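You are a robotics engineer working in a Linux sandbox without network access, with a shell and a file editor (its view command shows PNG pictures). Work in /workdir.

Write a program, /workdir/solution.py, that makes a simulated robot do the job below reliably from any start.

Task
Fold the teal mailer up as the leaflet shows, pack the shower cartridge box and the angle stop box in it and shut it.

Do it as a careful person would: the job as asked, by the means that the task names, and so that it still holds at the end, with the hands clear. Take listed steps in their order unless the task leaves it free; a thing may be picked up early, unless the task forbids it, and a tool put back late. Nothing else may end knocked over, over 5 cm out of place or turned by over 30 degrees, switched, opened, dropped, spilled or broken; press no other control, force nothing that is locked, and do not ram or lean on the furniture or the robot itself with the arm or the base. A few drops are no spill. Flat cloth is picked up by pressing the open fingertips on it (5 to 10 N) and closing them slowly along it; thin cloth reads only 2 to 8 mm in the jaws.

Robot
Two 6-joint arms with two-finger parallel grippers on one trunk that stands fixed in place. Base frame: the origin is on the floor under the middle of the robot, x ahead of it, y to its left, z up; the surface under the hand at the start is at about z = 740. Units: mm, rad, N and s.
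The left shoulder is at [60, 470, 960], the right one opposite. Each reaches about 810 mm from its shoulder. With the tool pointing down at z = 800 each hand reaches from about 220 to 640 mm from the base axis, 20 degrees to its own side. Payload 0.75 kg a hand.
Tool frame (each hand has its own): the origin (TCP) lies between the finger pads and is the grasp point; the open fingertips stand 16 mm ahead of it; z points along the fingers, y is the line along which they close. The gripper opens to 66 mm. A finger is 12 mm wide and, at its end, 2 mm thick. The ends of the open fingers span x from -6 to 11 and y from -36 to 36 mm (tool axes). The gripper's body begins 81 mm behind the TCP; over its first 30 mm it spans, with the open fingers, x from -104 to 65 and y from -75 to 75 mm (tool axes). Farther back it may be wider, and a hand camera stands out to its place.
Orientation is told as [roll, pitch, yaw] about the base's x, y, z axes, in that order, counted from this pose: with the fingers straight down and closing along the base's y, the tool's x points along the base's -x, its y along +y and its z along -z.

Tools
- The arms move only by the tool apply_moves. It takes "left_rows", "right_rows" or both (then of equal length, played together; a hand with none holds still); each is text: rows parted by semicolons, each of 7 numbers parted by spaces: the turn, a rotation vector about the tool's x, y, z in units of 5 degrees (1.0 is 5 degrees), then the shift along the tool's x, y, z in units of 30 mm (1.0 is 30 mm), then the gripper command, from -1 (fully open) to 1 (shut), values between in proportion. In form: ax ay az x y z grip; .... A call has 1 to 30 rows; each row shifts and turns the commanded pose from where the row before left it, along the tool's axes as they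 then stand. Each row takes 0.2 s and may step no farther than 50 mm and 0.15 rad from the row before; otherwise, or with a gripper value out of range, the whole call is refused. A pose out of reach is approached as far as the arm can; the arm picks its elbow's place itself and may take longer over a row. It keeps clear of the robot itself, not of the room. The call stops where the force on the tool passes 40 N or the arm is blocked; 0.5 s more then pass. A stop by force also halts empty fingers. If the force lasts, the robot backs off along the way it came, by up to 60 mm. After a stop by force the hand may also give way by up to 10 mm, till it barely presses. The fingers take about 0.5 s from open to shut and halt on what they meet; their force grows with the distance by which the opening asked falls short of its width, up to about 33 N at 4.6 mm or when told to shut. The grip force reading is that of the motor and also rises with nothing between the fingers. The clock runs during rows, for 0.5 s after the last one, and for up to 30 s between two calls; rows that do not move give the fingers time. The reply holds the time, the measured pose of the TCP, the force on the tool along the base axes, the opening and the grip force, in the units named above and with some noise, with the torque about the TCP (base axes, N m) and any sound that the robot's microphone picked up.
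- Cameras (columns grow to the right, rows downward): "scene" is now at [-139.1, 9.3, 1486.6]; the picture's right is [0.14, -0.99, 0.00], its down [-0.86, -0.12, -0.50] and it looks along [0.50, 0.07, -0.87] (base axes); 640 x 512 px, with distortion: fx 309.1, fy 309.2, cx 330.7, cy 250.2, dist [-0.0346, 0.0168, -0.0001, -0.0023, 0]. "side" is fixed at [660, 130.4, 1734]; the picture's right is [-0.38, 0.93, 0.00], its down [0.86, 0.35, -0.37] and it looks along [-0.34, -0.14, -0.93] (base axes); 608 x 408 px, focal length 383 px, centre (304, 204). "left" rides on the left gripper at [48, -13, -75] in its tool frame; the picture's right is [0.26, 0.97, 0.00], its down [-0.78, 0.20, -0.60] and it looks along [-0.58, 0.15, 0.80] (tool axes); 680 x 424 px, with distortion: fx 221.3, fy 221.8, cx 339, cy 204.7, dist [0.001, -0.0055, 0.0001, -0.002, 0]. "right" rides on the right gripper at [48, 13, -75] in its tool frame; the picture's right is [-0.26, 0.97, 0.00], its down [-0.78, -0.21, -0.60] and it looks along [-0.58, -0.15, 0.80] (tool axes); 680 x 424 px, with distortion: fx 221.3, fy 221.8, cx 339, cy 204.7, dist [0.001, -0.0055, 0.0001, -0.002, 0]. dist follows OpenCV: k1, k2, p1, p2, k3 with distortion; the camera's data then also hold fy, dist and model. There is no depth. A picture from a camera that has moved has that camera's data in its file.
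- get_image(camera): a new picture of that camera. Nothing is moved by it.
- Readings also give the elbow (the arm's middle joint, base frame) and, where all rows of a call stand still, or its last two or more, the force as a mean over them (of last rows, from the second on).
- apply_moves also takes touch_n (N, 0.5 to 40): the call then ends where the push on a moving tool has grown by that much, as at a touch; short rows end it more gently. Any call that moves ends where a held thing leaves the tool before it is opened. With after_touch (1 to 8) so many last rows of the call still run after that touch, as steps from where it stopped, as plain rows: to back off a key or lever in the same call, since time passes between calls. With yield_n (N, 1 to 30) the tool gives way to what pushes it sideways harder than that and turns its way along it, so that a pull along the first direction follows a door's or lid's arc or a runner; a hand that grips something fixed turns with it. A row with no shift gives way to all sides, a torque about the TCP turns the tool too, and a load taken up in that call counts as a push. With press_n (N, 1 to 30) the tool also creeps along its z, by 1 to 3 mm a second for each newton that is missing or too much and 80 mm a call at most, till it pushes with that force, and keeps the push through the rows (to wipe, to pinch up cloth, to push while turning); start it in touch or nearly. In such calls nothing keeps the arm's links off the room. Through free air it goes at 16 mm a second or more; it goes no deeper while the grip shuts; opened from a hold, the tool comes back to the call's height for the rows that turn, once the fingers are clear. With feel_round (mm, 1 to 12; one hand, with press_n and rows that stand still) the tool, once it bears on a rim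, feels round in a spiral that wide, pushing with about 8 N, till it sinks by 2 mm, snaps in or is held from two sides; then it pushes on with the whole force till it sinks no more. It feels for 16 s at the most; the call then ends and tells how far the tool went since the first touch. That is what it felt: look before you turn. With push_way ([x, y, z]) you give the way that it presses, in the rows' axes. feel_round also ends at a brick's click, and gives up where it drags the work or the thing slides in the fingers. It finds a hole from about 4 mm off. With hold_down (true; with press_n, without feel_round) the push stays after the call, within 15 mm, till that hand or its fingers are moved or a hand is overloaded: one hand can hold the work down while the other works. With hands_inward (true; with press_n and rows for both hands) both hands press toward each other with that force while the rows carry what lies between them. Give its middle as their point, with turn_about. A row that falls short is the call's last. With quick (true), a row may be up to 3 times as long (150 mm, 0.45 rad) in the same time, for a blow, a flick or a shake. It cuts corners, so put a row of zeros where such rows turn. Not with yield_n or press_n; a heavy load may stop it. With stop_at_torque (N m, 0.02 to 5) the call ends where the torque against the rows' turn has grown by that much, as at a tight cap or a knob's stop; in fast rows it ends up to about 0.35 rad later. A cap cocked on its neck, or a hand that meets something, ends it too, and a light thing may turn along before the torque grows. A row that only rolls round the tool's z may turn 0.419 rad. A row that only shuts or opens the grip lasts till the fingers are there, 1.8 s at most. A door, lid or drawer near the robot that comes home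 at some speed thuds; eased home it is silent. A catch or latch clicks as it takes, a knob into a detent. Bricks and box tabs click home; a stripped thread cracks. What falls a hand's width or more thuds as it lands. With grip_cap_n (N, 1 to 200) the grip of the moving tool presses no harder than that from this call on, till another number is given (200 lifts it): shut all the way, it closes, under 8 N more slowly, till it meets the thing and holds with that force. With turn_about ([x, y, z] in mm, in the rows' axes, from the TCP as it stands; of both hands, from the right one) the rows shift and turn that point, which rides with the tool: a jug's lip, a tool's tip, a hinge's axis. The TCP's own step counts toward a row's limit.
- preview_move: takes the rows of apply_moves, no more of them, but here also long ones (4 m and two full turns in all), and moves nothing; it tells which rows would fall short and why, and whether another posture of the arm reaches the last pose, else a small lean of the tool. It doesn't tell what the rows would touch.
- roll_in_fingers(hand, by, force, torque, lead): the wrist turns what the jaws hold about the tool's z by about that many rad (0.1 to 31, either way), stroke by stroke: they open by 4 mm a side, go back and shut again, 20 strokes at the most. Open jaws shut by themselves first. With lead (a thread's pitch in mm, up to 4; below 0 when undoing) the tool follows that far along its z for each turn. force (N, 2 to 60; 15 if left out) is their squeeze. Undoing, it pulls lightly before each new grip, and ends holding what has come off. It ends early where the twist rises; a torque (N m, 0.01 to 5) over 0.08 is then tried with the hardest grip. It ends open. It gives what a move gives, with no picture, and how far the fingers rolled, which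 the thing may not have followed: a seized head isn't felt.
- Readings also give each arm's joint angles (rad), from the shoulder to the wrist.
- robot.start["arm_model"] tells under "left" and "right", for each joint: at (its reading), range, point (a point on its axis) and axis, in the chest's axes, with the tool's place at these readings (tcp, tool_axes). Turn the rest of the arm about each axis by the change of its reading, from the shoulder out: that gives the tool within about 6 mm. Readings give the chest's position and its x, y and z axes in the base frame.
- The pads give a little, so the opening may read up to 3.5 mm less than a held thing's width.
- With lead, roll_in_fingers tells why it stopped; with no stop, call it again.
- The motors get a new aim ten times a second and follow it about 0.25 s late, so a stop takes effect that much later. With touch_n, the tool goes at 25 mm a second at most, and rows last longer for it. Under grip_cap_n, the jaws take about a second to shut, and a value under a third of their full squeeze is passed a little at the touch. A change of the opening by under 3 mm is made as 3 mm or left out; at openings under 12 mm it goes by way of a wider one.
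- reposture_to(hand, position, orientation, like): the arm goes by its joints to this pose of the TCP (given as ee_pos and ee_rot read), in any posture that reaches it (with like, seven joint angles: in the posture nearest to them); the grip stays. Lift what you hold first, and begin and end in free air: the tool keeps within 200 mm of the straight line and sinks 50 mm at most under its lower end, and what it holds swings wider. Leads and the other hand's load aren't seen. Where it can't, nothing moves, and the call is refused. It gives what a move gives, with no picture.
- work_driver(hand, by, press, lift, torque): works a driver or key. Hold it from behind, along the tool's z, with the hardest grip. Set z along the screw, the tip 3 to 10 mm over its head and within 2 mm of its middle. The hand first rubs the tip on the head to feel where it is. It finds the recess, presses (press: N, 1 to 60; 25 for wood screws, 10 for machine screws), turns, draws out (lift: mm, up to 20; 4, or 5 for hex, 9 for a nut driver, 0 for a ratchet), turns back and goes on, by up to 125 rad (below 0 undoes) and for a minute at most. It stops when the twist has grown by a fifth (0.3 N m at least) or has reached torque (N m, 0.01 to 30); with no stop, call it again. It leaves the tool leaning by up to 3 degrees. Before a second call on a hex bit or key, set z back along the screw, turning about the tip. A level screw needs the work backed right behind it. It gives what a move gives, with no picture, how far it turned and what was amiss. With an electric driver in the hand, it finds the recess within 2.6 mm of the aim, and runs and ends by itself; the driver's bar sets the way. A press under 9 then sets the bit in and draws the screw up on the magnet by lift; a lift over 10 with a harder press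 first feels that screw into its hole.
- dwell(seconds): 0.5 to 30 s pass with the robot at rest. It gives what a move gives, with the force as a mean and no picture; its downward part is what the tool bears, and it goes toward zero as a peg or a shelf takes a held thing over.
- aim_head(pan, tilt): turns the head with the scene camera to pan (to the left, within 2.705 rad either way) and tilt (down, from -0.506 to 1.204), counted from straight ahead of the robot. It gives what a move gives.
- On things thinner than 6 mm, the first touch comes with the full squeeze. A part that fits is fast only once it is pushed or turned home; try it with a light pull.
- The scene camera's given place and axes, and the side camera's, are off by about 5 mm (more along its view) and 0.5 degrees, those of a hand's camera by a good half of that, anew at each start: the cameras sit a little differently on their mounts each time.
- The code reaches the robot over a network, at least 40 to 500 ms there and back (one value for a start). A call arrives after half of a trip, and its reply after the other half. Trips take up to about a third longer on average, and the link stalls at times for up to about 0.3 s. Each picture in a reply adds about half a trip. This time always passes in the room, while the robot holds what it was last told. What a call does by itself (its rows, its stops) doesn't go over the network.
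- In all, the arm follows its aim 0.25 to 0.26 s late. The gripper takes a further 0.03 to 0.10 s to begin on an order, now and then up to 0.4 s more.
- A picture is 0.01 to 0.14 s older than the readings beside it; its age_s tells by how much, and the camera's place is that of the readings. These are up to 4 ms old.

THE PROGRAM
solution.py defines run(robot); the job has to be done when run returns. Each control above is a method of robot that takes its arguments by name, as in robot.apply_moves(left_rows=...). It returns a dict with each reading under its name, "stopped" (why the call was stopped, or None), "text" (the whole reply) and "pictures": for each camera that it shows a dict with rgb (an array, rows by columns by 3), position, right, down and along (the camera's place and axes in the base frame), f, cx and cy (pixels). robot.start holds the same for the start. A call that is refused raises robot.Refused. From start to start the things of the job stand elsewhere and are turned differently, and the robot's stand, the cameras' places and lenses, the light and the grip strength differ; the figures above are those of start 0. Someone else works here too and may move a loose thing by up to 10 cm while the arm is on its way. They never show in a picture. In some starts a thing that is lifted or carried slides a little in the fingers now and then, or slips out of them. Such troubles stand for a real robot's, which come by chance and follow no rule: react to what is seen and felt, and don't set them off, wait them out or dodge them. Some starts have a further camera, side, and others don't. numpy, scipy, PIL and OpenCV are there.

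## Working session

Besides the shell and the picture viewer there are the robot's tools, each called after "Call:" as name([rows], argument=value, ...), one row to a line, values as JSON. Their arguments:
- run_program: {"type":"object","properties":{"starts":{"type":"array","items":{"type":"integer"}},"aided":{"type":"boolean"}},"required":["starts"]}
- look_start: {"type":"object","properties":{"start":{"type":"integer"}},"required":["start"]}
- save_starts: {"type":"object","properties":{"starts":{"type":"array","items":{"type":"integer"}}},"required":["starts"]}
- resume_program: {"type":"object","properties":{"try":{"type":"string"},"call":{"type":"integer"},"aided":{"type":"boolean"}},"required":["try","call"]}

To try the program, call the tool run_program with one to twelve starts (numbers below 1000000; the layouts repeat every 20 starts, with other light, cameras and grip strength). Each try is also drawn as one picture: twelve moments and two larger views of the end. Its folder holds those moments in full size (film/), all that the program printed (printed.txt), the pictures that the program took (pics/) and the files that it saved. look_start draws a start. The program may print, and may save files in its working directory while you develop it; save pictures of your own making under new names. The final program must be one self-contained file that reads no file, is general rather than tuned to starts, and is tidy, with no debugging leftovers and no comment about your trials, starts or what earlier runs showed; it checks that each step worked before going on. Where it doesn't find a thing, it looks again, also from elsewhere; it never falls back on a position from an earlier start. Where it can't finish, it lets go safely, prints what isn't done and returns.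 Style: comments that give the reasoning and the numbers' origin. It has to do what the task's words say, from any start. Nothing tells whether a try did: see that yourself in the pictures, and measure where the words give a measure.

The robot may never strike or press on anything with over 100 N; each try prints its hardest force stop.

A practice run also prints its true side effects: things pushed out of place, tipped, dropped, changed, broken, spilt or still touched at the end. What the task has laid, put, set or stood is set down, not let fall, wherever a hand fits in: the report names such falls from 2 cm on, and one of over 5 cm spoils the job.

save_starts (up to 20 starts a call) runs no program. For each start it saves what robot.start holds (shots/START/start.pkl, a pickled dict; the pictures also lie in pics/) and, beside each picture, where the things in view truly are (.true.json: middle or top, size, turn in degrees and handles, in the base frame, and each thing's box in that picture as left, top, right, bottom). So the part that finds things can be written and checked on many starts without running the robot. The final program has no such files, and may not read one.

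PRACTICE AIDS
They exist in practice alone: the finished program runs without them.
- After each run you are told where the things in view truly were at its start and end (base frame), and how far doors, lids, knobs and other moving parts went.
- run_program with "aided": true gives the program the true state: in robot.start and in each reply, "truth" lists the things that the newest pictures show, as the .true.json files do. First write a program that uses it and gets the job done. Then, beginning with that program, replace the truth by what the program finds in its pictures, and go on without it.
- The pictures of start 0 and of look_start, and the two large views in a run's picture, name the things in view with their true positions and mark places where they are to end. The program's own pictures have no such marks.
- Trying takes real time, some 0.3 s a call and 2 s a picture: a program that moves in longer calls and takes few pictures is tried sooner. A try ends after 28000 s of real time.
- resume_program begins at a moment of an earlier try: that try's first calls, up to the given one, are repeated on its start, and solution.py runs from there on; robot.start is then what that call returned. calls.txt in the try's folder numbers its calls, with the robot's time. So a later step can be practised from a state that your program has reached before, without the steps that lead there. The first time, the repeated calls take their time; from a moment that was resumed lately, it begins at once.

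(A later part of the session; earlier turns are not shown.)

```bash
cd /workdir && grep -E '^==|slr' runs/059_start303/log.txt | tail -16 | cut -c1-150; grep -E '^==|slr' runs/059_start302/log.txt | tail -6 | cut -c1-150; echo; grep -E '^==|^!!|^>>|pinch w' runs/059_start307/log.txt | grep -A8 'rolling the right' | cut -c1-200; echo; grep -E '^==|drag' runs/059_start201/log.txt | grep -B1 -A1 'putting' | cut -c1-220; grep -E '^==' runs/059_start303/log.txt | grep 'back wall'
```

```text
   see#650 slr 386 0.82 d(-4.4 -1.2 -0.5) tuck=105/94 wr=94/91
== #650 putting the mailer back: tuck=94 lid=84 ir=85 (373 3 741 y-95 t0)
   see#660 slr 377 0.90 d(-4.2 -0.5 -0.5) tuck=107/92
== #660 putting the mailer back: tuck=92 lid=88 rr=94 (364 5 741 y-89 t0)
   see#678 slr 382 0.89 d(-4.3 -0.4 0.3) tuck=107/88 lid=87/92
== #678 shutting the lid: tuck=88 lid=92 back=91 (364 5 741 y-90 t0)
   see#697 slr 338 0.79 d(-4.1 0.2 0.4) tuck=108/88 lid=88/92
== #697 shutting the lid:  (364 5 741 y-90 t0)
   see#716 slr 357 0.85 d(-4.6 -0.4 0.4) tuck=108/88 lid=88/92
== #716 shutting the lid:  (365 4 741 y-90 t0)
   see#734 slr 377 0.89 d(-4.2 -0.5 -0.6) tuck=109/88 lid=88/92
== #734 shutting the lid:  (365 4 741 y-89 t0)
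   see#752 slr 373 0.89 d(-4.2 -0.3 -0.6) tuck=110/88 lid=88/92
== #752 shutting the lid:  (365 4 741 y-89 t0)
   see#770 slr 386 0.92 d(-4.3 -0.7 0.4) tuck=111/88
== #770 shutting the lid:  (365 4 741 y-90 t0)
   see#858 slr 360 0.75 d(3.5 3.5 0.2) wl=94/91 wr=95/91
== #858 shutting the lid: back=91 lid=50 tuck=55 (354 -4 742 y-90 t0)
   see#905 slr 388 0.82 d(4.1 3.2 -0.3) wl=94/91 lid=87/92 tuck=91/88 wr=95/91
== #905 shutting the lid: front=89 lid=92 tuck=88 (362 -7 742 y-94 t0)
   see#921 slr 396 0.88 d(4.3 2.7 -0.4) wl=94/91 tuck=92/88 wr=95/91
== #921 shutting the lid:  (362 -7 741 y-94 t0)

== #351 rolling the right inner wall in: ber=89 rr=82 ir=97 or=90 back=89 bel=85 front=90 ol=1 fel=86 (353 2 741 y-92 t0)
#363 pinch w56.7/57.9 F19 | 9:il=4 rl=5 ol=0 M=(353 4 742 y-92 t0) w-1 18:il=9 rl=9 w-1 27:il=14 rl=13 w-1 36:il=3 rl=0 fel=98 M=(353 3 742 y-92 t0) w-13 fel=87 M=(354 -3 741 y-91 t0)
== #367 lifting the edge of the left side: il=3 fel=87 (354 -3 741 y-91 t0)
!! 376 apply_moves stopped in row 2 (left hand): the force on the tool passed its limit a 
>> lifting the edge of the left side: stopped in row 2 (left hand): the force on the tool passed its limit at 40 N (the readings are from after the stop); the commanded pose is now the measured one
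== #384 lifting the edge of the left side: il=7 rl=0 (354 -8 742 y-91 t0)
#395 pinch w56.4/57.9 F16 | 9:il=12 rl=4 M=(354 -6 742 y-91 t0) w-2 18:il=18 rl=7 w-2 27:il=26 rl=8 M=(354 -7 742 y-91 t0) w-6 36:il=39 rl=2 w-10 il=15 rl=0 M=(355 -13 742 y-90 t0)
== #399 lifting the edge of the left side: il=15 (355 -13 742 y-90 t0)
== #420 raising the left outer wall: il=17 rl=1 ol=51 (355 -14 741 y-90 t0)

== #69 putting the shower cartridge box aside: M=(416 -28 741 y-24 t0) M=(416 -28 741 y-24 t0)
== #86 putting the angle stop box aside:  M=(416 -28 741 y-24 t0)
#95 drag [-56.1 -53.6   0. ] 0 r[-33.  -36.4   3.2] e[1.6 0.5 0.2] F[3 5 5] M=(357 -80 741 y-26 t0)
--
== #217 raising the back wall: bel=-1 back=75 lid=1 wr=2 (323 -2 741 y-108 t0)
== #226 putting the mailer back: back=72 (356 -2 741 y-90 t0)
== #247 folding the right ears in: fer=87 back=68 front=74 wr=1 ber=88 (356 -2 742 y-90 t0)
--
#473 drag [ 5.7 -0.3  0. ] -1 l[-102.2  -10.9   43.8] e[-12.3   9.7 -10.2] F[-2 -3  3] w14.1 r[ 88.4 -16.1  54.2] e[ 2.4 10.5  0.2] F[ 1 -3  9] w13.7 rl=94 il=85
== #478 putting the mailer back: rl=94 il=85 (349 -2 741 y-88 t0)
#483 drag [5.9 0.3 0. ] -2 l[-103.1   -9.7   43. ] e[-11.8  10.  -11. ] F[-2 -2  2] w14.0 r[ 83.1 -28.3  51.5] e[-1.5 -1.3 -2.5] F[ 2 -7  8] w13.9 M=(349 -2 741 y-89 t0)
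== #488 putting the mailer back:  (349 -3 741 y-88 t0)
#492 drag [5.3 0.7 0. ] -2 l[-104.1  -11.7   42.6] e[-12.1   8.8 -11.4] F[-3 -4  2] w14.4 r[ 81.9 -30.1  50.8] e[-2.  -2.2 -3.2] F[ 3 -5  8] w13.7 fer=90 ber=90
== #497 putting the mailer back:  (349 -3 741 y-88 t0)
#502 drag [5.1 0.5 0. ] -2 l[-104.8  -11.4   42.2] e[-13.2   9.4 -11.8] F[-1 -3  1] w15.4 r[ 83.3 -29.3  51.2] e[-0.9 -1.1 -2.8] F[ 3 -5  8] w13.2 M=(350 -3 741 y-89 t0)
== #507 putting the mailer back:  (350 -3 741 y-89 t0)
== #526 folding the right wing: rl=95 il=84 front=90 tuck=-6 wr=91 (349 -2 742 y-89 t0)
#531 drag [5.3 0.2 0. ] -1 l[-102.4  -12.3   42.6] e[-11.8   9.  -11.4] F[-2 -4  2] w13.9 r[ 85.2 -25.6  51.9] e[-0.2  1.4 -2.1] F[ 1 -6  7] w13.6 or=89 M=(350 -3 741 y-89 t0)
== #536 putting the mailer back:  (350 -3 741 y-89 t0)
== #554 folding the left wing: wl=90 tuck=-7 (348 -3 742 y-88 t0)
#558 drag [6.7 1.7 0. ] -2 l[-107.8   -7.5   41.3] e[-13.6   9.9 -12.7] F[-2 -3  2] w14.0 r[ 81.3 -28.7  51.4] e[-0.2 -1.4 -2.6] F[ 4 -5  8] w14.6 fer=90 ber=90 rr=94 ir=85 M=(348 -4 741 y-88 t0)
== #563 putting the mailer back: rr=94 ir=85 (349 -4 741 y-88 t0)
#568 drag [6.2 1.3 0. ] -2 l[-106.4   -8.8   42.5] e[-13.2  10.  -11.5] F[-2 -2  2] w13.6 r[ 81.1 -31.1  50.3] e[-1.5 -3.9 -3.7] F[ 3 -7  7] w14.6 fer=90 ber=90 rr=95 ir=84 M=(350 -3 741 y-89 t0)
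== #573 putting the mailer back: rr=95 ir=84 (350 -4 741 y-89 t0)
== #592 shutting the lid: back=90 tuck=52 (351 -4 742 y-89 t0)
--
#623 drag [6.8 1.9 0. ] -2 l[-106.1   -8.7   41.7] e[-12.9  10.4 -12.3] F[-2 -3  2] w14.1 r[ 82.1 -27.2  51. ] e[-0.6 -1.6 -3. ] F[ 3 -6  7] w13.3 wl=91 il=84 wr=97 M=(352 -4 741 y-89 t0)
== #628 putting the mailer back: wl=91 il=84 (352 -4 741 y-89 t0)
== #664 shutting the lid: front=89 lid=89 tuck=90 (353 -4 742 y-89 t0)
== #218 lifting the back wall: front=80 back=4 (361 0 742 y-90 t0)
== #243 lifting the back wall: back=23 rl=1 il=1 bel=1 (357 -3 742 y-90 t0)
== #255 raising the back wall: wr=2 lid=1 back=80 ber=-1 bel=-1 (357 -3 742 y-90 t0)
```

```bash
cd /workdir && ls && wc -l dev/[a-f]_*.py dev/z_debug.py && cat mk.sh && cat dev/x22.py
```

```text
__pycache__
corners.sh
dev
dry.py
dryall.sh
lg.sh
mk.sh
old
pics
reach.py
reach_steps.txt
replay.py
runs
sheet.py
shots
solution.py
start0
tools.py
   70 dev/a_math.py
   94 dev/b_model.py
  225 dev/c_arm.py
  427 dev/d_sight.py
   71 dev/e_bot.py
  939 dev/f_job.py
  105 dev/z_debug.py
 1931 total
#!/bin/bash
# mk.sh dev/x.py [run call]   (x.py defines main(b))
cd /workdir; cat dev/[a-z]_*.py $1 > solution.py
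if [ -n "$2" ]; then python3 - "$2" "$3" <<'PY' >> solution.py
import sys,pickle,base64
sys.path.insert(0,'/workdir')
from tools import snaps
print('SNAP=%r'%base64.b64encode(pickle.dumps(snaps(sys.argv[1])[int(sys.argv[2])])))
PY
fi
python3 -m py_compile solution.py
def main(b):
    b.fold_box();b.pack();b.shut_box();b.park(*b.arms)
```

```bash
cd /workdir && sed -n 1,480p dev/f_job.py
```

```text
# ------------------------------------------------------------------ the job
# Pairs of spots on small outer flaps, opposite each other.
FAR_SPOTS = [((-180, 0), (180, 0)), ((0, 228), (0, -76)), ((-112, -74), (112, 74)), ((112, -74), (-112, 74))]
WORK_SPOT, WORK_YAW = vec(355, 0, TABLE), -90
WAITING_SPOTS = {'left': vec(495, 335, TABLE), 'right': vec(495, -375, TABLE)}
TURNING_SPOT = vec(378, -40, TABLE)  # that circle clears the leaflet and both boxes here


def spring(angle):
    """Degrees by which a crease springs back from this bend."""
    return min(angle, 10.6 + 0.36 * angle)


def strain(angle, rest):
    """A crease's moment at this angle, in N mm for each mm of its length."""
    return 1.15 * np.clip((angle - rest) / spring(overbend(rest)), 0, 1)


def overbend(rest):
    """The bend from which a crease springs back to `rest`."""
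    return 16.6 + rest / 0.64


class Job(Bot):
    def __init__(self, robot):
        super().__init__(robot)
        self.boxes = Box('shower cartridge box', (80, 36, 34), (1, -2, 0.5)), Box('angle stop box', (58, 44, 32), (0, 1, -2.1))
        self.views, self.troubled = [], False

    # --- looking
    def park(self, *arms):
        """Out of the head camera's way."""
        for arm in arms:
            arm.work_with(TIP)
        self.fly({arm: arm.swing_way(vec(330, -arm.side * 400, 960), slant(EY * arm.side, 80, arm.side), opening=OPEN)
                  for arm in arms})

    def view_way(self, arm, out, ahead, height, dip):
        """The way to a pose beside the working spot from which the hand's camera sees the mailer."""
        R = frame(slant(EY * arm.side, dip, 1)[:, 2], EX)
        arm.work_with(TIP)
        return arm.swing_way(WORK_SPOT + vec(ahead, -arm.side * out, height), min((R, R @ rot(EZ, 180)), key=lambda R: R[2, 0]), opening=OPEN)

    def survey(self):
        """Look the mailer over with all three cameras; if they do not make it out, again from elsewhere."""
        self.sight.loosen()
        for pose, least in (((135, -20, 150, 65), 0.6), ((200, 0, 130, 50), 0.55), ((170, 20, 210, 70), 0.45)):
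            ways = {arm: self.view_way(arm, *pose) for arm in self.arms if not arm.force.any()}
            self.fly(ways)
            self.views = [self.sight.view(camera) for camera in ('scene', 'left', 'right')]
            if self.sight.find(self.views, least):
                return
        raise Trouble('the cameras do not make out the mailer')

    def find_blank(self):
        self.park(*self.arms)
        for pan, tilt in ((0, 0.9), (0.4, 1.05), (-0.4, 1.05), (0, 1.05)):
            if self.sight.find([self.sight.view('scene')], 0.6, anywhere=True):
                return
            self.call('aim_head', pan=pan, tilt=tilt)
        raise Trouble('the flat mailer is not to be seen')

    def locate(self, box, arm):
        """Find a box with the head camera, or else with the hand's from above its side of the table."""
        self.park(arm)
        if box.find(self.sight.view('scene')):
            return
        for x, y in ((340, 320), (480, 320), (380, 150)):
            p = vec(x, -arm.side * y, TABLE + 220)
            arm.fly(arm.swing_way(p, self.upright(arm, p, EY)))
            if box.find(self.sight.view(arm.hand)):
                return
        raise Trouble(f'the {box.name} is not to be seen')

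    def show_blank(self, arm):
        """Show a hand's camera the flat blank from several sides; gives the number of pictures that fit."""
        middle, s, seen = self.sight.point(*HUB), arm.side, 0
        spot = vec(np.clip(middle[0] - 50, 310, 390), np.clip(middle[1], -70, 70), TABLE)
        arm.work_with(TIP)
        # out to the side, forward, height, turn of the heading, dip, roll about the fingers
        for out, ahead, height, turn, dip, roll in (
                (90, -10, 150, 0, 85, 0), (60, 0, 80, -45, 80, -30), (60, 20, 70, 0, 55, -60),
                (110, 0, 70, 0, 40, 0), (50, 30, 60, 20, 45, 0), (30, 10, 60, 10, 65, 50),
                (80, 0, 70, -10, 75, 85), (60, -20, 120, 0, 70, 10)):
            R = slant(heading(s * (90 + turn)), dip, s) @ rot(EZ, s * roll)
            try:
                arm.fly(arm.swing_way(spot + vec(ahead, -s * out, height), R))
            except Trouble as trouble:
                print(trouble)
                continue
            seen += self.sight.calibrate(arm.hand)
        self.park(arm)
        return seen

    def calibrate(self, arm):
        """Learn the arm's errors from the blank, which must lie still meanwhile."""
        sight = self.sight
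        for tries_left in (2, 1, 0):
            before = sight.x.copy(), sight.P.copy()
            if self.show_blank(arm) >= 4 and (sight.confirms(sight.view('scene')) or not tries_left):
                return
            self.say('calibration repeated')
            sight.believe(*before)
            self.find_blank()
        raise Trouble(f'the {arm.hand} camera does not make out the blank')

    def touch_down(self, spots, push, opening=0):
        """Set the fingertips on the card; spots gives each arm its place and tool axes."""
        for arm, (_, R) in spots.items():
            arm.work_with(TIP + 6 * EX if opening else TIP - EY * np.sign(R[2, 1]) * 2)
        self.fly({arm: arm.swing_way(p - 68 * R[:, 2] + 18 * EZ, R, opening=opening) for arm, (p, R) in spots.items()})
        self.fly({arm: [dict(p=p + 7 * EZ)] for arm, (p, _) in spots.items()}, within=2)
        self.play({arm: [dict(p=p, force=-2 * EZ, step=4), dict(force=-push * EZ, n=2)] for arm, (p, _) in spots.items()})

    def lift_off(self, arm, by=60):
        arm.fly([dict(n=2), dict(p=arm.p + 8 * EZ, step=4), dict(p=arm.p + by * EZ)])

    def drag(self, spots, shift, turn, push=5, opening=0):
        """Shift and turn the mailer about its hub under the fingertips, which grip it better than the table does."""
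        sight = self.sight
        hub = sight.point(*HUB)

        def carried(p, t):
            return hub + shift * t + rot(EZ, turn * t) @ (p - hub)

        self.touch_down(spots, push, opening)
        # The card creeps behind the fingers by about an eighth of the way, more if they hurry.
        steps = np.linspace(0, 1.12 + 2 / max(abs(turn), np.linalg.norm(shift), 6), 3 + int(max(np.linalg.norm(shift) / 4, abs(turn) / 1.5)))
        self.play({arm: [dict(p=carried(p, t), force=push * (0.6 * unit(carried(p, t + 0.01) - carried(p, t)) - EZ))
                         for t in steps[1:]] for arm, (p, _) in spots.items()})
        self.say('drag %s %.0f' % (shift, turn), *spots)
        self.unpin(*spots)
        sight.expect_place(carried(sight.centre(), 1), sight.yaw() + turn, 12, 6)

    def placed(self, slack):
        """Nearer, the hands would meet the robot's deck; farther or aside, some poses are out of reach."""
        x, y, _ = self.sight.centre() - WORK_SPOT
        return -5 < x < 7 + 6 * slack and abs(y) < 10 + 4 * slack and abs(wrap(WORK_YAW - self.sight.yaw())) < 4 + 2 * slack

    def drag_blank(self):
        """One stroke that brings the flat blank nearer to the working pose."""
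        sight = self.sight
        hub, left = sight.point(*HUB), wrap(WORK_YAW - sight.yaw())
        shift = (WORK_SPOT + rot(EZ, WORK_YAW) @ HUB if abs(left) <= 50 else TURNING_SPOT) - hub
        # One finger only shifts the blank; it takes two, far apart, to turn it.
        if np.linalg.norm(shift) > 50 or abs(left) < 4:
            turn, spots = 0, {self.left if hub[1] + shift[1] / 2 > 0 else self.right: hub + CARD * EZ}
        else:
            turn = np.clip(left, -50, 50)
            pairs = [[sight.point(*spot, CARD) for spot in pair[::way]] for pair in FAR_SPOTS for way in (1, -1)]
            pair = max(pairs, key=lambda p: unit(p[0] - p[1]) @ heading(90 - 0.56 * turn))
            # Set down a little behind, the fingers creep over the middles of their flaps.
            spots = {arm: p - np.cross(EZ, p - hub) * np.radians(turn) / 16 for arm, p in zip(self.arms, pair)}
        # The hands lean away from the robot's deck at near spots, from the leaflet at far ones.
        self.drag({arm: (p, slant(heading(arm.side * (90 + (380 - p[0]) / 9)), 60, arm.side)) for arm, p in spots.items()}, shift, turn)

    def drag_box(self):
        """Once the side walls are done, both hands move the box by its rims, ahead of the wings."""
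        sight = self.sight
        self.drag({arm: (sight.point(arm.side * 88, -32, 54), self.abreast(arm, 38)) for arm in self.arms},
                  WORK_SPOT + rot(EZ, WORK_YAW) @ HUB - sight.point(*HUB), wrap(WORK_YAW - sight.yaw()), 9, 14)

    def pin(self, arm, x, y, way, dip, push, flip=1):
        self.touch_down({arm: (self.sight.point(x, y, CARD), slant(way, dip, arm.side * flip))}, push)

    def abreast(self, arm, dip):
        """Tool axes for reaching in from the arm's own side, the fingers side by side, the bulky part on top."""
        X, Y, _ = self.sight.axes()
        R = frame(slant(-arm.side * X, dip, 1)[:, 2], Y)
        return min((R, R @ rot(EZ, 180)), key=lambda R: R[2, 0])

    def hold_flap(self, arm):
        """Hold the blank down by the flat outer wall on the arm's own side, between the ears."""
        if not arm.force.any():
            self.touch_down({arm: (self.sight.point(arm.side * 114, -15, CARD), self.abreast(arm, 41))}, 16, 30)

    def hold_floor(self, arm):
        """A lone, slanting fingertip may stick in the card and lift the blank; two side by side keep it down."""
        self.touch_down({arm: (self.sight.point(arm.side * 30, 25, CARD), self.abreast(arm, 41))}, 10, 30)

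    def pinch(self, arm, crease, out, length, start, end, up, helper=None):
        """Fold a flap up with one hand: one fingertip pins the card, the other pad takes the flap's edge.

        crease: a point on it; out: the level way from there to the flap; start, end: the flap's angles.
        """
        back = 6
        pin, axis = crease - out * back + CARD * EZ, np.cross(out, EZ)
        along = max(length * sind(start) - 0.3, 0)

        def grasp(angle):
            x, z = back + length * cosd(angle) + 1.5 * sind(angle), length * sind(angle) - 1.5 * cosd(angle) - 1.2
            tilt = np.degrees(np.arctan2(z, x) - np.arcsin(along / np.hypot(x, z)))
            return rot(axis, tilt) @ slant(-out, 90, up), np.sqrt(x * x + z * z - along ** 2) - 0.1 * along

        def pose(R, width):
            return dict(p=pin - R[:, 1] * up * (width - span) / 2, R=R)

        R, span = grasp(start)
        arm.work_with(TIP + EY * up * span / 2)
        wide = min(span + 8, OPEN)
        over = pose(R, wide)['p']
        arm.fly(arm.swing_way(over + (25 + along) * EZ, R, opening=wide))
        arm.fly([dict(p=over + 5 * EZ)], within=1.2)
        arm.follow([dict(p=over, force=-2 * EZ, step=3), dict(force=-11 * EZ, n=2)])
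        self.S['w'] = span
        arm.follow([dict(p=pin, opening=span - 11, n=5)], grip_cap_n=7)
        o = f'pinch w{arm.gap():.1f}/{span:.1f} F{arm.felt()[2]:.0f} |'
        for i, angle in enumerate(np.linspace(start, end, 2 + int((end - start) / 11))[1:]):
            R, width = grasp(angle)
            self.S['w'] = width
            arm.follow([dict(pose(R, width), opening=width - 12, n=2)], grip_cap_n=10 if i else 7)
            o += f' {angle:.0f}:{self.tr()} w{arm.gap() - width:.0f}'
            if arm.gap() < width - 9:
                break
        if helper:
            self.hold_floor(helper)
        self.S['w'] = 0
        # Take the weight off first: a finger that opens while it presses digs into the card.
        wide = min(arm.gap() + 12, OPEN)
        clear = pose(R, wide)['p'] + 5 * EZ
        arm.follow([dict(force=0 * EZ, opening=arm.gap(), n=2), dict(p=arm.p + 5 * EZ, n=2), dict(p=clear, opening=wide, n=2)])
        arm.fly([dict(p=arm.p + 55 * EZ)])
        if helper:
            self.unpin(helper)
        self.say(o)

    def sweep(self, arm, holder, way):
        """Play a way with forces, the holder bracing against their level part."""
        down, ways = holder.force[2] * EZ, {arm: [dict(point, n=1, step=50) for point in way]}
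        if down.any():
            ways[holder] = [dict(force=down - 0.4 * point['force'] * vec(1, 1, 0)) for point in way]
        self.play(ways)

    def hold(self, seconds):
        """A crease that is held bent springs back less."""
        for start in range(0, seconds, 30):
            self.call('dwell', seconds=min(seconds - start, 30))

    def hold_front(self, arm, x, lean=18):
        """Grip the upright front wall by its faces; returns the grip's place and axes."""
        sight = self.sight
        p = sight.posed('front', vec(x, -80, CARD / 2), {})[0]
        Q = sight.posed('front', EZ, {'front': max(sight.angle('front'), 80)})[1]
        down = rot(Q[:, 2], lean * arm.side) @ Q[:, 1]
        R = min((frame(down, Q[:, 2] * s) for s in (1, -1)), key=lambda R: abs(arm.kin.posture(p, R)[5]))
        arm.work_with(TIP)
        arm.fly(arm.swing_way(p - 55 * down, R, opening=28))
        arm.fly([dict(p=p)], within=2)
        arm.follow([dict(opening=0, n=4)], grip_cap_n=200)
        return p, R

    def slide(self):
        """Take the mailer to its working pose by the upright front wall."""
        sight = self.sight
        # A side flap that stands half raised is in the way of the hand on that side.
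        arm = min(self.arms, key=lambda arm: (sight.angle('outer' + END[arm.side]) > 30 and 'outer' + END[arm.side] not in sight.fast,
                                              arm.side * sight.centre()[1]))
        centre, spot, turn = sight.centre(), WORK_SPOT + 2 * EX, wrap(WORK_YAW - sight.yaw())
        p, R = self.hold_front(arm, arm.side * 25, 8)
        arm.fly([dict(p=centre + (spot - centre) * t + rot(EZ, turn * t) @ (p - centre), R=rot(EZ, turn * t) @ R, step=4)
                 for t in np.linspace(0, 1, 9)[1:]], within=2)
        arm.fly([dict(opening=24, n=3), dict(p=arm.p - 60 * arm.R[:, 2])])
        sight.expect_place(spot, WORK_YAW, 6, 4)
        self.say('slid')

    def start_back(self, arm, holder, top=60):
        """The back wall has no free edge, so it is pinned flat and the floor is swung up from it."""
        sight, side = self.sight, arm.side
        X, Y, _ = sight.axes()
        self.pin(holder, -side * 60, 72, rot(EZ, -20 * side) @ X * side, 47, 10)
        p, R = self.hold_front(arm, side * 52)
        crease = sight.point(0, 51.5, CARD / 2)

        def swung(angle):
            Q = rot(X, -angle)
            return dict(p=crease + Q @ (p - crease), R=rot(X, -0.8 * angle) @ R,
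                        force=Q @ EZ * strain(angle, 0) * 180 / 103)

        arm.follow([swung(angle) for angle in np.linspace(0, top, 13)[1:]])
        self.say('swung', arm, holder)
        rest = top - spring(top)
        arm.follow([dict(swung(angle), force=0 * EZ) for angle in np.linspace(top, rest, 6)[1:]])
        holder.fly([dict(n=2), dict(p=holder.p + 8 * EZ, step=4), dict(p=holder.p + 110 * EZ - side * 110 * X)])
        arm.fly([dict(swung(angle), force=0 * EZ) for angle in np.linspace(rest, 0, 6)[1:]])
        # Left alone now, the blank may tip over onto its lid.
        self.hold_flap(holder)
        arm.fly([dict(opening=30, n=3), dict(p=p - 60 * R[:, 2])])
        sight.expect('back', rest, 5)
        self.say('back started')

    def push_back(self, arm, holder, top, hold=30):
        """Take the lid between the open fingers, from the side, and carry it over until the back wall is at `top`."""
        sight, side = self.sight, arm.side
        X, Y, _ = sight.axes()
        rest = sight.angle('back')
        self.hold_flap(holder)
        along = slant(rot(EZ, -5 * side) @ X * -side, 16, side)[:, 2]

        def touch(angle, bent, clear=0):
            # The finger slides toward the crease as it goes, so that its friction holds the floor down.
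            reach = np.interp(angle, (25, 135), (176, 140))
            p, Q = sight.posed('lid', vec(side * 68, reach, -clear), {'back': angle, 'lid': sight.angle('lid') + 9 * bent})
            roll = np.interp(angle, (25, 135), (35, 86))  # as far as the wrist's range allows
            return dict(p=p, R=frame(along, side * rot(X, roll) @ EZ), force=Q[:, 2] * 2 * bent)

        arm.work_with(TIP - EY * side * OPEN / 2)
        first = touch(rest, 0, 18)
        arm.fly(arm.swing_way(first['p'] + side * 80 * X + 60 * EZ, first['R'], opening=OPEN))
        arm.fly([dict(p=first['p'] + side * 75 * X), dict(p=first['p'])])
        for part in np.array_split(np.linspace(rest, top, 27), 3):
            self.sweep(arm, holder, [touch(angle, strain(angle, rest) / 1.15) for angle in part])
            self.say('push %.0f' % part[-1], arm, holder)
        self.hold(hold)
        self.say('held', arm)
        rest = top - spring(top)
        self.sweep(arm, holder, [touch(angle, strain(angle, rest) / 1.15) for angle in np.linspace(top, rest - 12, 14)])
        self.say('back', arm, holder)
        self.fly({arm: [dict(p=arm.p + side * 90 * X)],
                  holder: [dict(n=2), dict(p=holder.p + 8 * EZ, step=4), dict(p=holder.p + 70 * EZ - side * 100 * X)]})
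        sight.expect('back', rest, 5)
        self.say('back')

    def push_front(self, arm, holder, top, hold=30):
        sight, side = self.sight, arm.side
        X, Y, _ = sight.axes()
        rest = sight.angle('front')
        # Two fingertips, far apart, keep the blank from turning under the push.
        self.touch_down({holder: (sight.point(-side * 55, 49, CARD), self.abreast(holder, 40))}, 18, 56)

        def touch(angle):
            edge, Q = sight.posed('front', vec(side * 35, -102, 0), {'front': angle})
            slope = max(angle, 84)
            steep = np.interp(angle, (30, 60), (0.8, 0.3))
            return dict(p=edge - 9 * (EZ * sind(slope) - Y * cosd(slope)),
                        force=(Q[:, 2] + steep * Q[:, 1]) * strain(angle, rest) * 180 / 45)

        R = frame(-EZ, Y * side)
        R = min((R, R @ rot(EZ, 180)), key=lambda R: -R[:, 0] @ X * side)
        arm.work_with(TIP - EY * 20 * np.sign(R[:, 1] @ Y))
        first = touch(rest)['p'] - 8 * Y
        arm.fly(arm.swing_way(first + 60 * EZ, R, opening=40))
        arm.fly([dict(p=first)], within=2)
        for part in np.array_split(np.linspace(rest, top, 24), 3):
            self.sweep(arm, holder, [touch(angle) for angle in part])
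            self.say('push %.0f' % part[-1], arm, holder)
        self.hold(hold)
        self.say('held', arm)
        rest = top - spring(top)
        self.sweep(arm, holder, [dict(touch(angle), force=0 * EZ) for angle in np.linspace(top, rest - 10, 9)])
        self.lift_off(arm, by=70)
        self.unpin(holder)
        sight.expect('front', rest, 5)
        self.say('front')

    def way_off(self, holder):
        lifted = holder.p + 7 * EZ
        return [dict(n=2), dict(p=lifted, step=4), dict(p=lifted - 100 * holder.R[:, 2])]

    def unpin(self, *holders):
        self.fly({holder: self.way_off(holder) for holder in holders})

    def push_ears(self, arm, holder, top=150, hold=20):
        """Fold one side's ears in with the open fingers side by side; in the end they wedge both ears at once."""
        sight, side = self.sight, arm.side
        X, Y, _ = sight.axes()
        self.hold_flap(holder)
        R = self.abreast(arm, 36)
        arm.work_with(TIP)

        def touch(wall, angle):
            way, ear = (1 if wall == 'back' else -1), wall + ' ear' + END[side]
            # Sliding down the ear, the finger's friction holds the floor on the table.
            # Pushed any higher, the ear would pull its wall past upright and jam on the floor.
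            height, reach = np.interp(angle, (0, top), (20, 14)), np.interp(angle, (40, 110), (127, 124))
            lean = np.interp(angle, (0, 20, 110, top), (0, 7, 7, 0))
            p, Q = sight.posed(ear, vec(side * reach, way * (51.5 + height), 0), {ear: angle, wall: min(sight.angle(wall) + lean, 88)})
            x, y, z = sight.axes() @ (p - Q[:, 2] * np.interp(angle, (90, 150), (0, 2.5)) - sight.centre())
            opening = min(2 * way * y, OPEN)
            return dict(p=sight.point(x, y - way * opening / 2, z), opening=opening,
                        force=Q[:, 2] * np.interp(angle, (0, 20, 90, 120), (0, 1.5, 1.5, 0)) - side * X * np.interp(angle, (90, 120), (0, 1.5)))

        for wall, last in (('back', 125), ('front', top)):
            first = touch(wall, -16)
            clear = first['p'] + side * 45 * X
            arm.fly(arm.swing_way(clear + 50 * EZ, R, opening=OPEN) if wall == 'back' else [dict(p=arm.p + side * 45 * X, opening=OPEN)])
            arm.fly([dict(p=clear), dict(p=first['p'])], within=3)
            for part in np.array_split(np.linspace(-10, last, 27), 3):
                self.sweep(arm, holder, [touch(wall, angle) for angle in part])
                self.say('ear %.0f' % part[-1], arm, holder)
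            if wall == 'front':
                self.hold(hold)
                self.say('held', arm)
            self.sweep(arm, holder, [dict(touch(wall, angle), force=0 * EZ) for angle in np.linspace(last, 45, 10)])
            self.say('ear', arm)
        self.fly({arm: [dict(p=arm.p + side * 30 * X + 20 * EZ), dict(p=arm.p + side * 60 * X + 80 * EZ)], holder: self.way_off(holder)})
        for wall in ('front', 'back'):
            sight.expect(wall + ' ear' + END[side], 90, 8)

    def side_edge(self, side, angles, y=0):
        """The side flap's free edge at these angles of its three creases."""
        return self.sight.posed('inner' + END[side], vec(side * 199.5, y, 0),
                                {name + END[side]: angle for name, angle in zip(('outer', 'rim', 'inner'), angles)})

    def raise_side(self, arm, holder):
        """Run the lower of the open fingers under the side flap and lift it upright."""
        sight, side = self.sight, arm.side
        X = sight.axes()[0] * side
        rests = vec(*(sight.angle(name + END[side]) for name in ('outer', 'rim', 'inner')))
        dip = 30

        def touch(outer, bent, depth=20):
            angles = vec(outer, *(rests[1:] + 8 * bent))
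            edge, Q = self.side_edge(side, angles, -10)
            slope = max(angles.sum(), dip - 6)
            p = edge - depth * (X * cosd(slope) + EZ * sind(slope))
            return dict(p=np.r_[p[:2], max(p[2], TABLE + 3.5)], force=Q[:, 2] * 1.3 * bent)

        arm.work_with(TIP - EY * side * OPEN / 2)
        first = touch(rests[0], 0)['p']
        first[2] = max(first[2] - 8, TABLE + 2.5)
        arm.fly(arm.swing_way(first + 35 * X + 50 * EZ, slant(-X, dip, side), opening=OPEN))
        arm.fly([dict(p=first + 35 * X + 4 * EZ)], within=1.5)
        arm.follow([dict(p=first + 30 * X), dict(p=first, step=4)])
        self.say('under', arm)
        for part in np.array_split(np.linspace(rests[0], 97, 24), 3):
            self.sweep(arm, holder, [touch(angle, strain(angle, rests[0]) / 1.15) for angle in part])
            self.say('side %.0f' % part[-1], arm, holder)
        self.hold(10)
        self.sweep(arm, holder, [touch(angle, 0) for angle in np.linspace(90, 35, 10)])
        arm.fly([dict(p=arm.p + 45 * X), dict(p=arm.p + 55 * X + 70 * EZ)])
        sight.expect('outer' + END[side], 50, 6)
        self.say('side')

    def roll_side(self, arm, holder, closing):
        """One finger rolls the inner wall over; the other then closes on the outer wall from outside."""
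        sight, side = self.sight, arm.side
        X = sight.axes()[0] * side
        rests = vec(*(sight.angle(name + END[side]) for name in ('outer', 'rim', 'inner')))

        def touch(angles, clear=0, depth=None):
            total = sum(angles)
            dip, depth = np.interp(total, (70, 130, 180, 235), (78, 70, 70, 95)), depth or np.interp(total, (110, 160, 220), (16, 20, 18))
            edge, Q = self.side_edge(side, angles, -23)
            slope = max(total, dip + 17)
            tip = edge - depth * (X * cosd(slope) + EZ * sind(slope)) + clear * X
            R = slant(-X, dip, -side)
            outward = side * R[:, 1]
            thick = np.interp(total, (150, 210), (2, 0))
            opening = min((95 - (tip - sight.centre()) @ X) / sind(dip), OPEN) if total > 175 else OPEN
            return dict(p=tip + outward * (opening / 2 + thick), R=R, opening=opening,
                        force=Q[:, 2] * np.interp(total, (rests.sum(), 120, 180, 230), (0, 2, 2.5, 0)))

        arm.work_with(TIP)
        first = touch(rests, 14)
        arm.fly(arm.swing_way(first['p'] + 50 * EZ, first['R'], opening=OPEN))
        arm.fly([dict(p=first['p'])], within=2)
        stages = [rests, (90, rests[1] + 10, rests[2] + 10), (90, 90, max(rests[2] + 12, 25)), (90, 97, 50)]
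        for a, b in zip(stages, stages[1:]):
            self.sweep(arm, holder, [touch(angles) for angles in np.linspace(a, b, 13)[1:]])
            self.say('roll %s' % np.array(b), arm, holder)
            if b is stages[1]:
                for point in closing:
                    holder.follow([point])
                    self.say('ears held', holder)
            if b is stages[2] and sight.angle('outer' + END[-side]) > 60:
                # The hands would meet from here on, and the flap is now pushed downward anyway.
                self.unpin(holder)
                self.park(holder)
        self.sweep(arm, holder, [touch(stages[-1], depth=depth) for depth in (15, 12, 9, 6, 4)])
        self.say('low', arm)
        shut = sight.point(side * 90, -23, 11)
        for cap in (20, 30):
            arm.follow([dict(p=shut - X * 3, opening=0, force=0 * EZ, n=4)], grip_cap_n=cap)
            self.say('shut', arm)
            if arm.gap() < 11:
                break
        arm.follow([dict(p=shut, R=slant(-X, 91, -side), n=3)], grip_cap_n=7)
        self.say('level', arm)
        for down in (2, 4, 6, 7):
```

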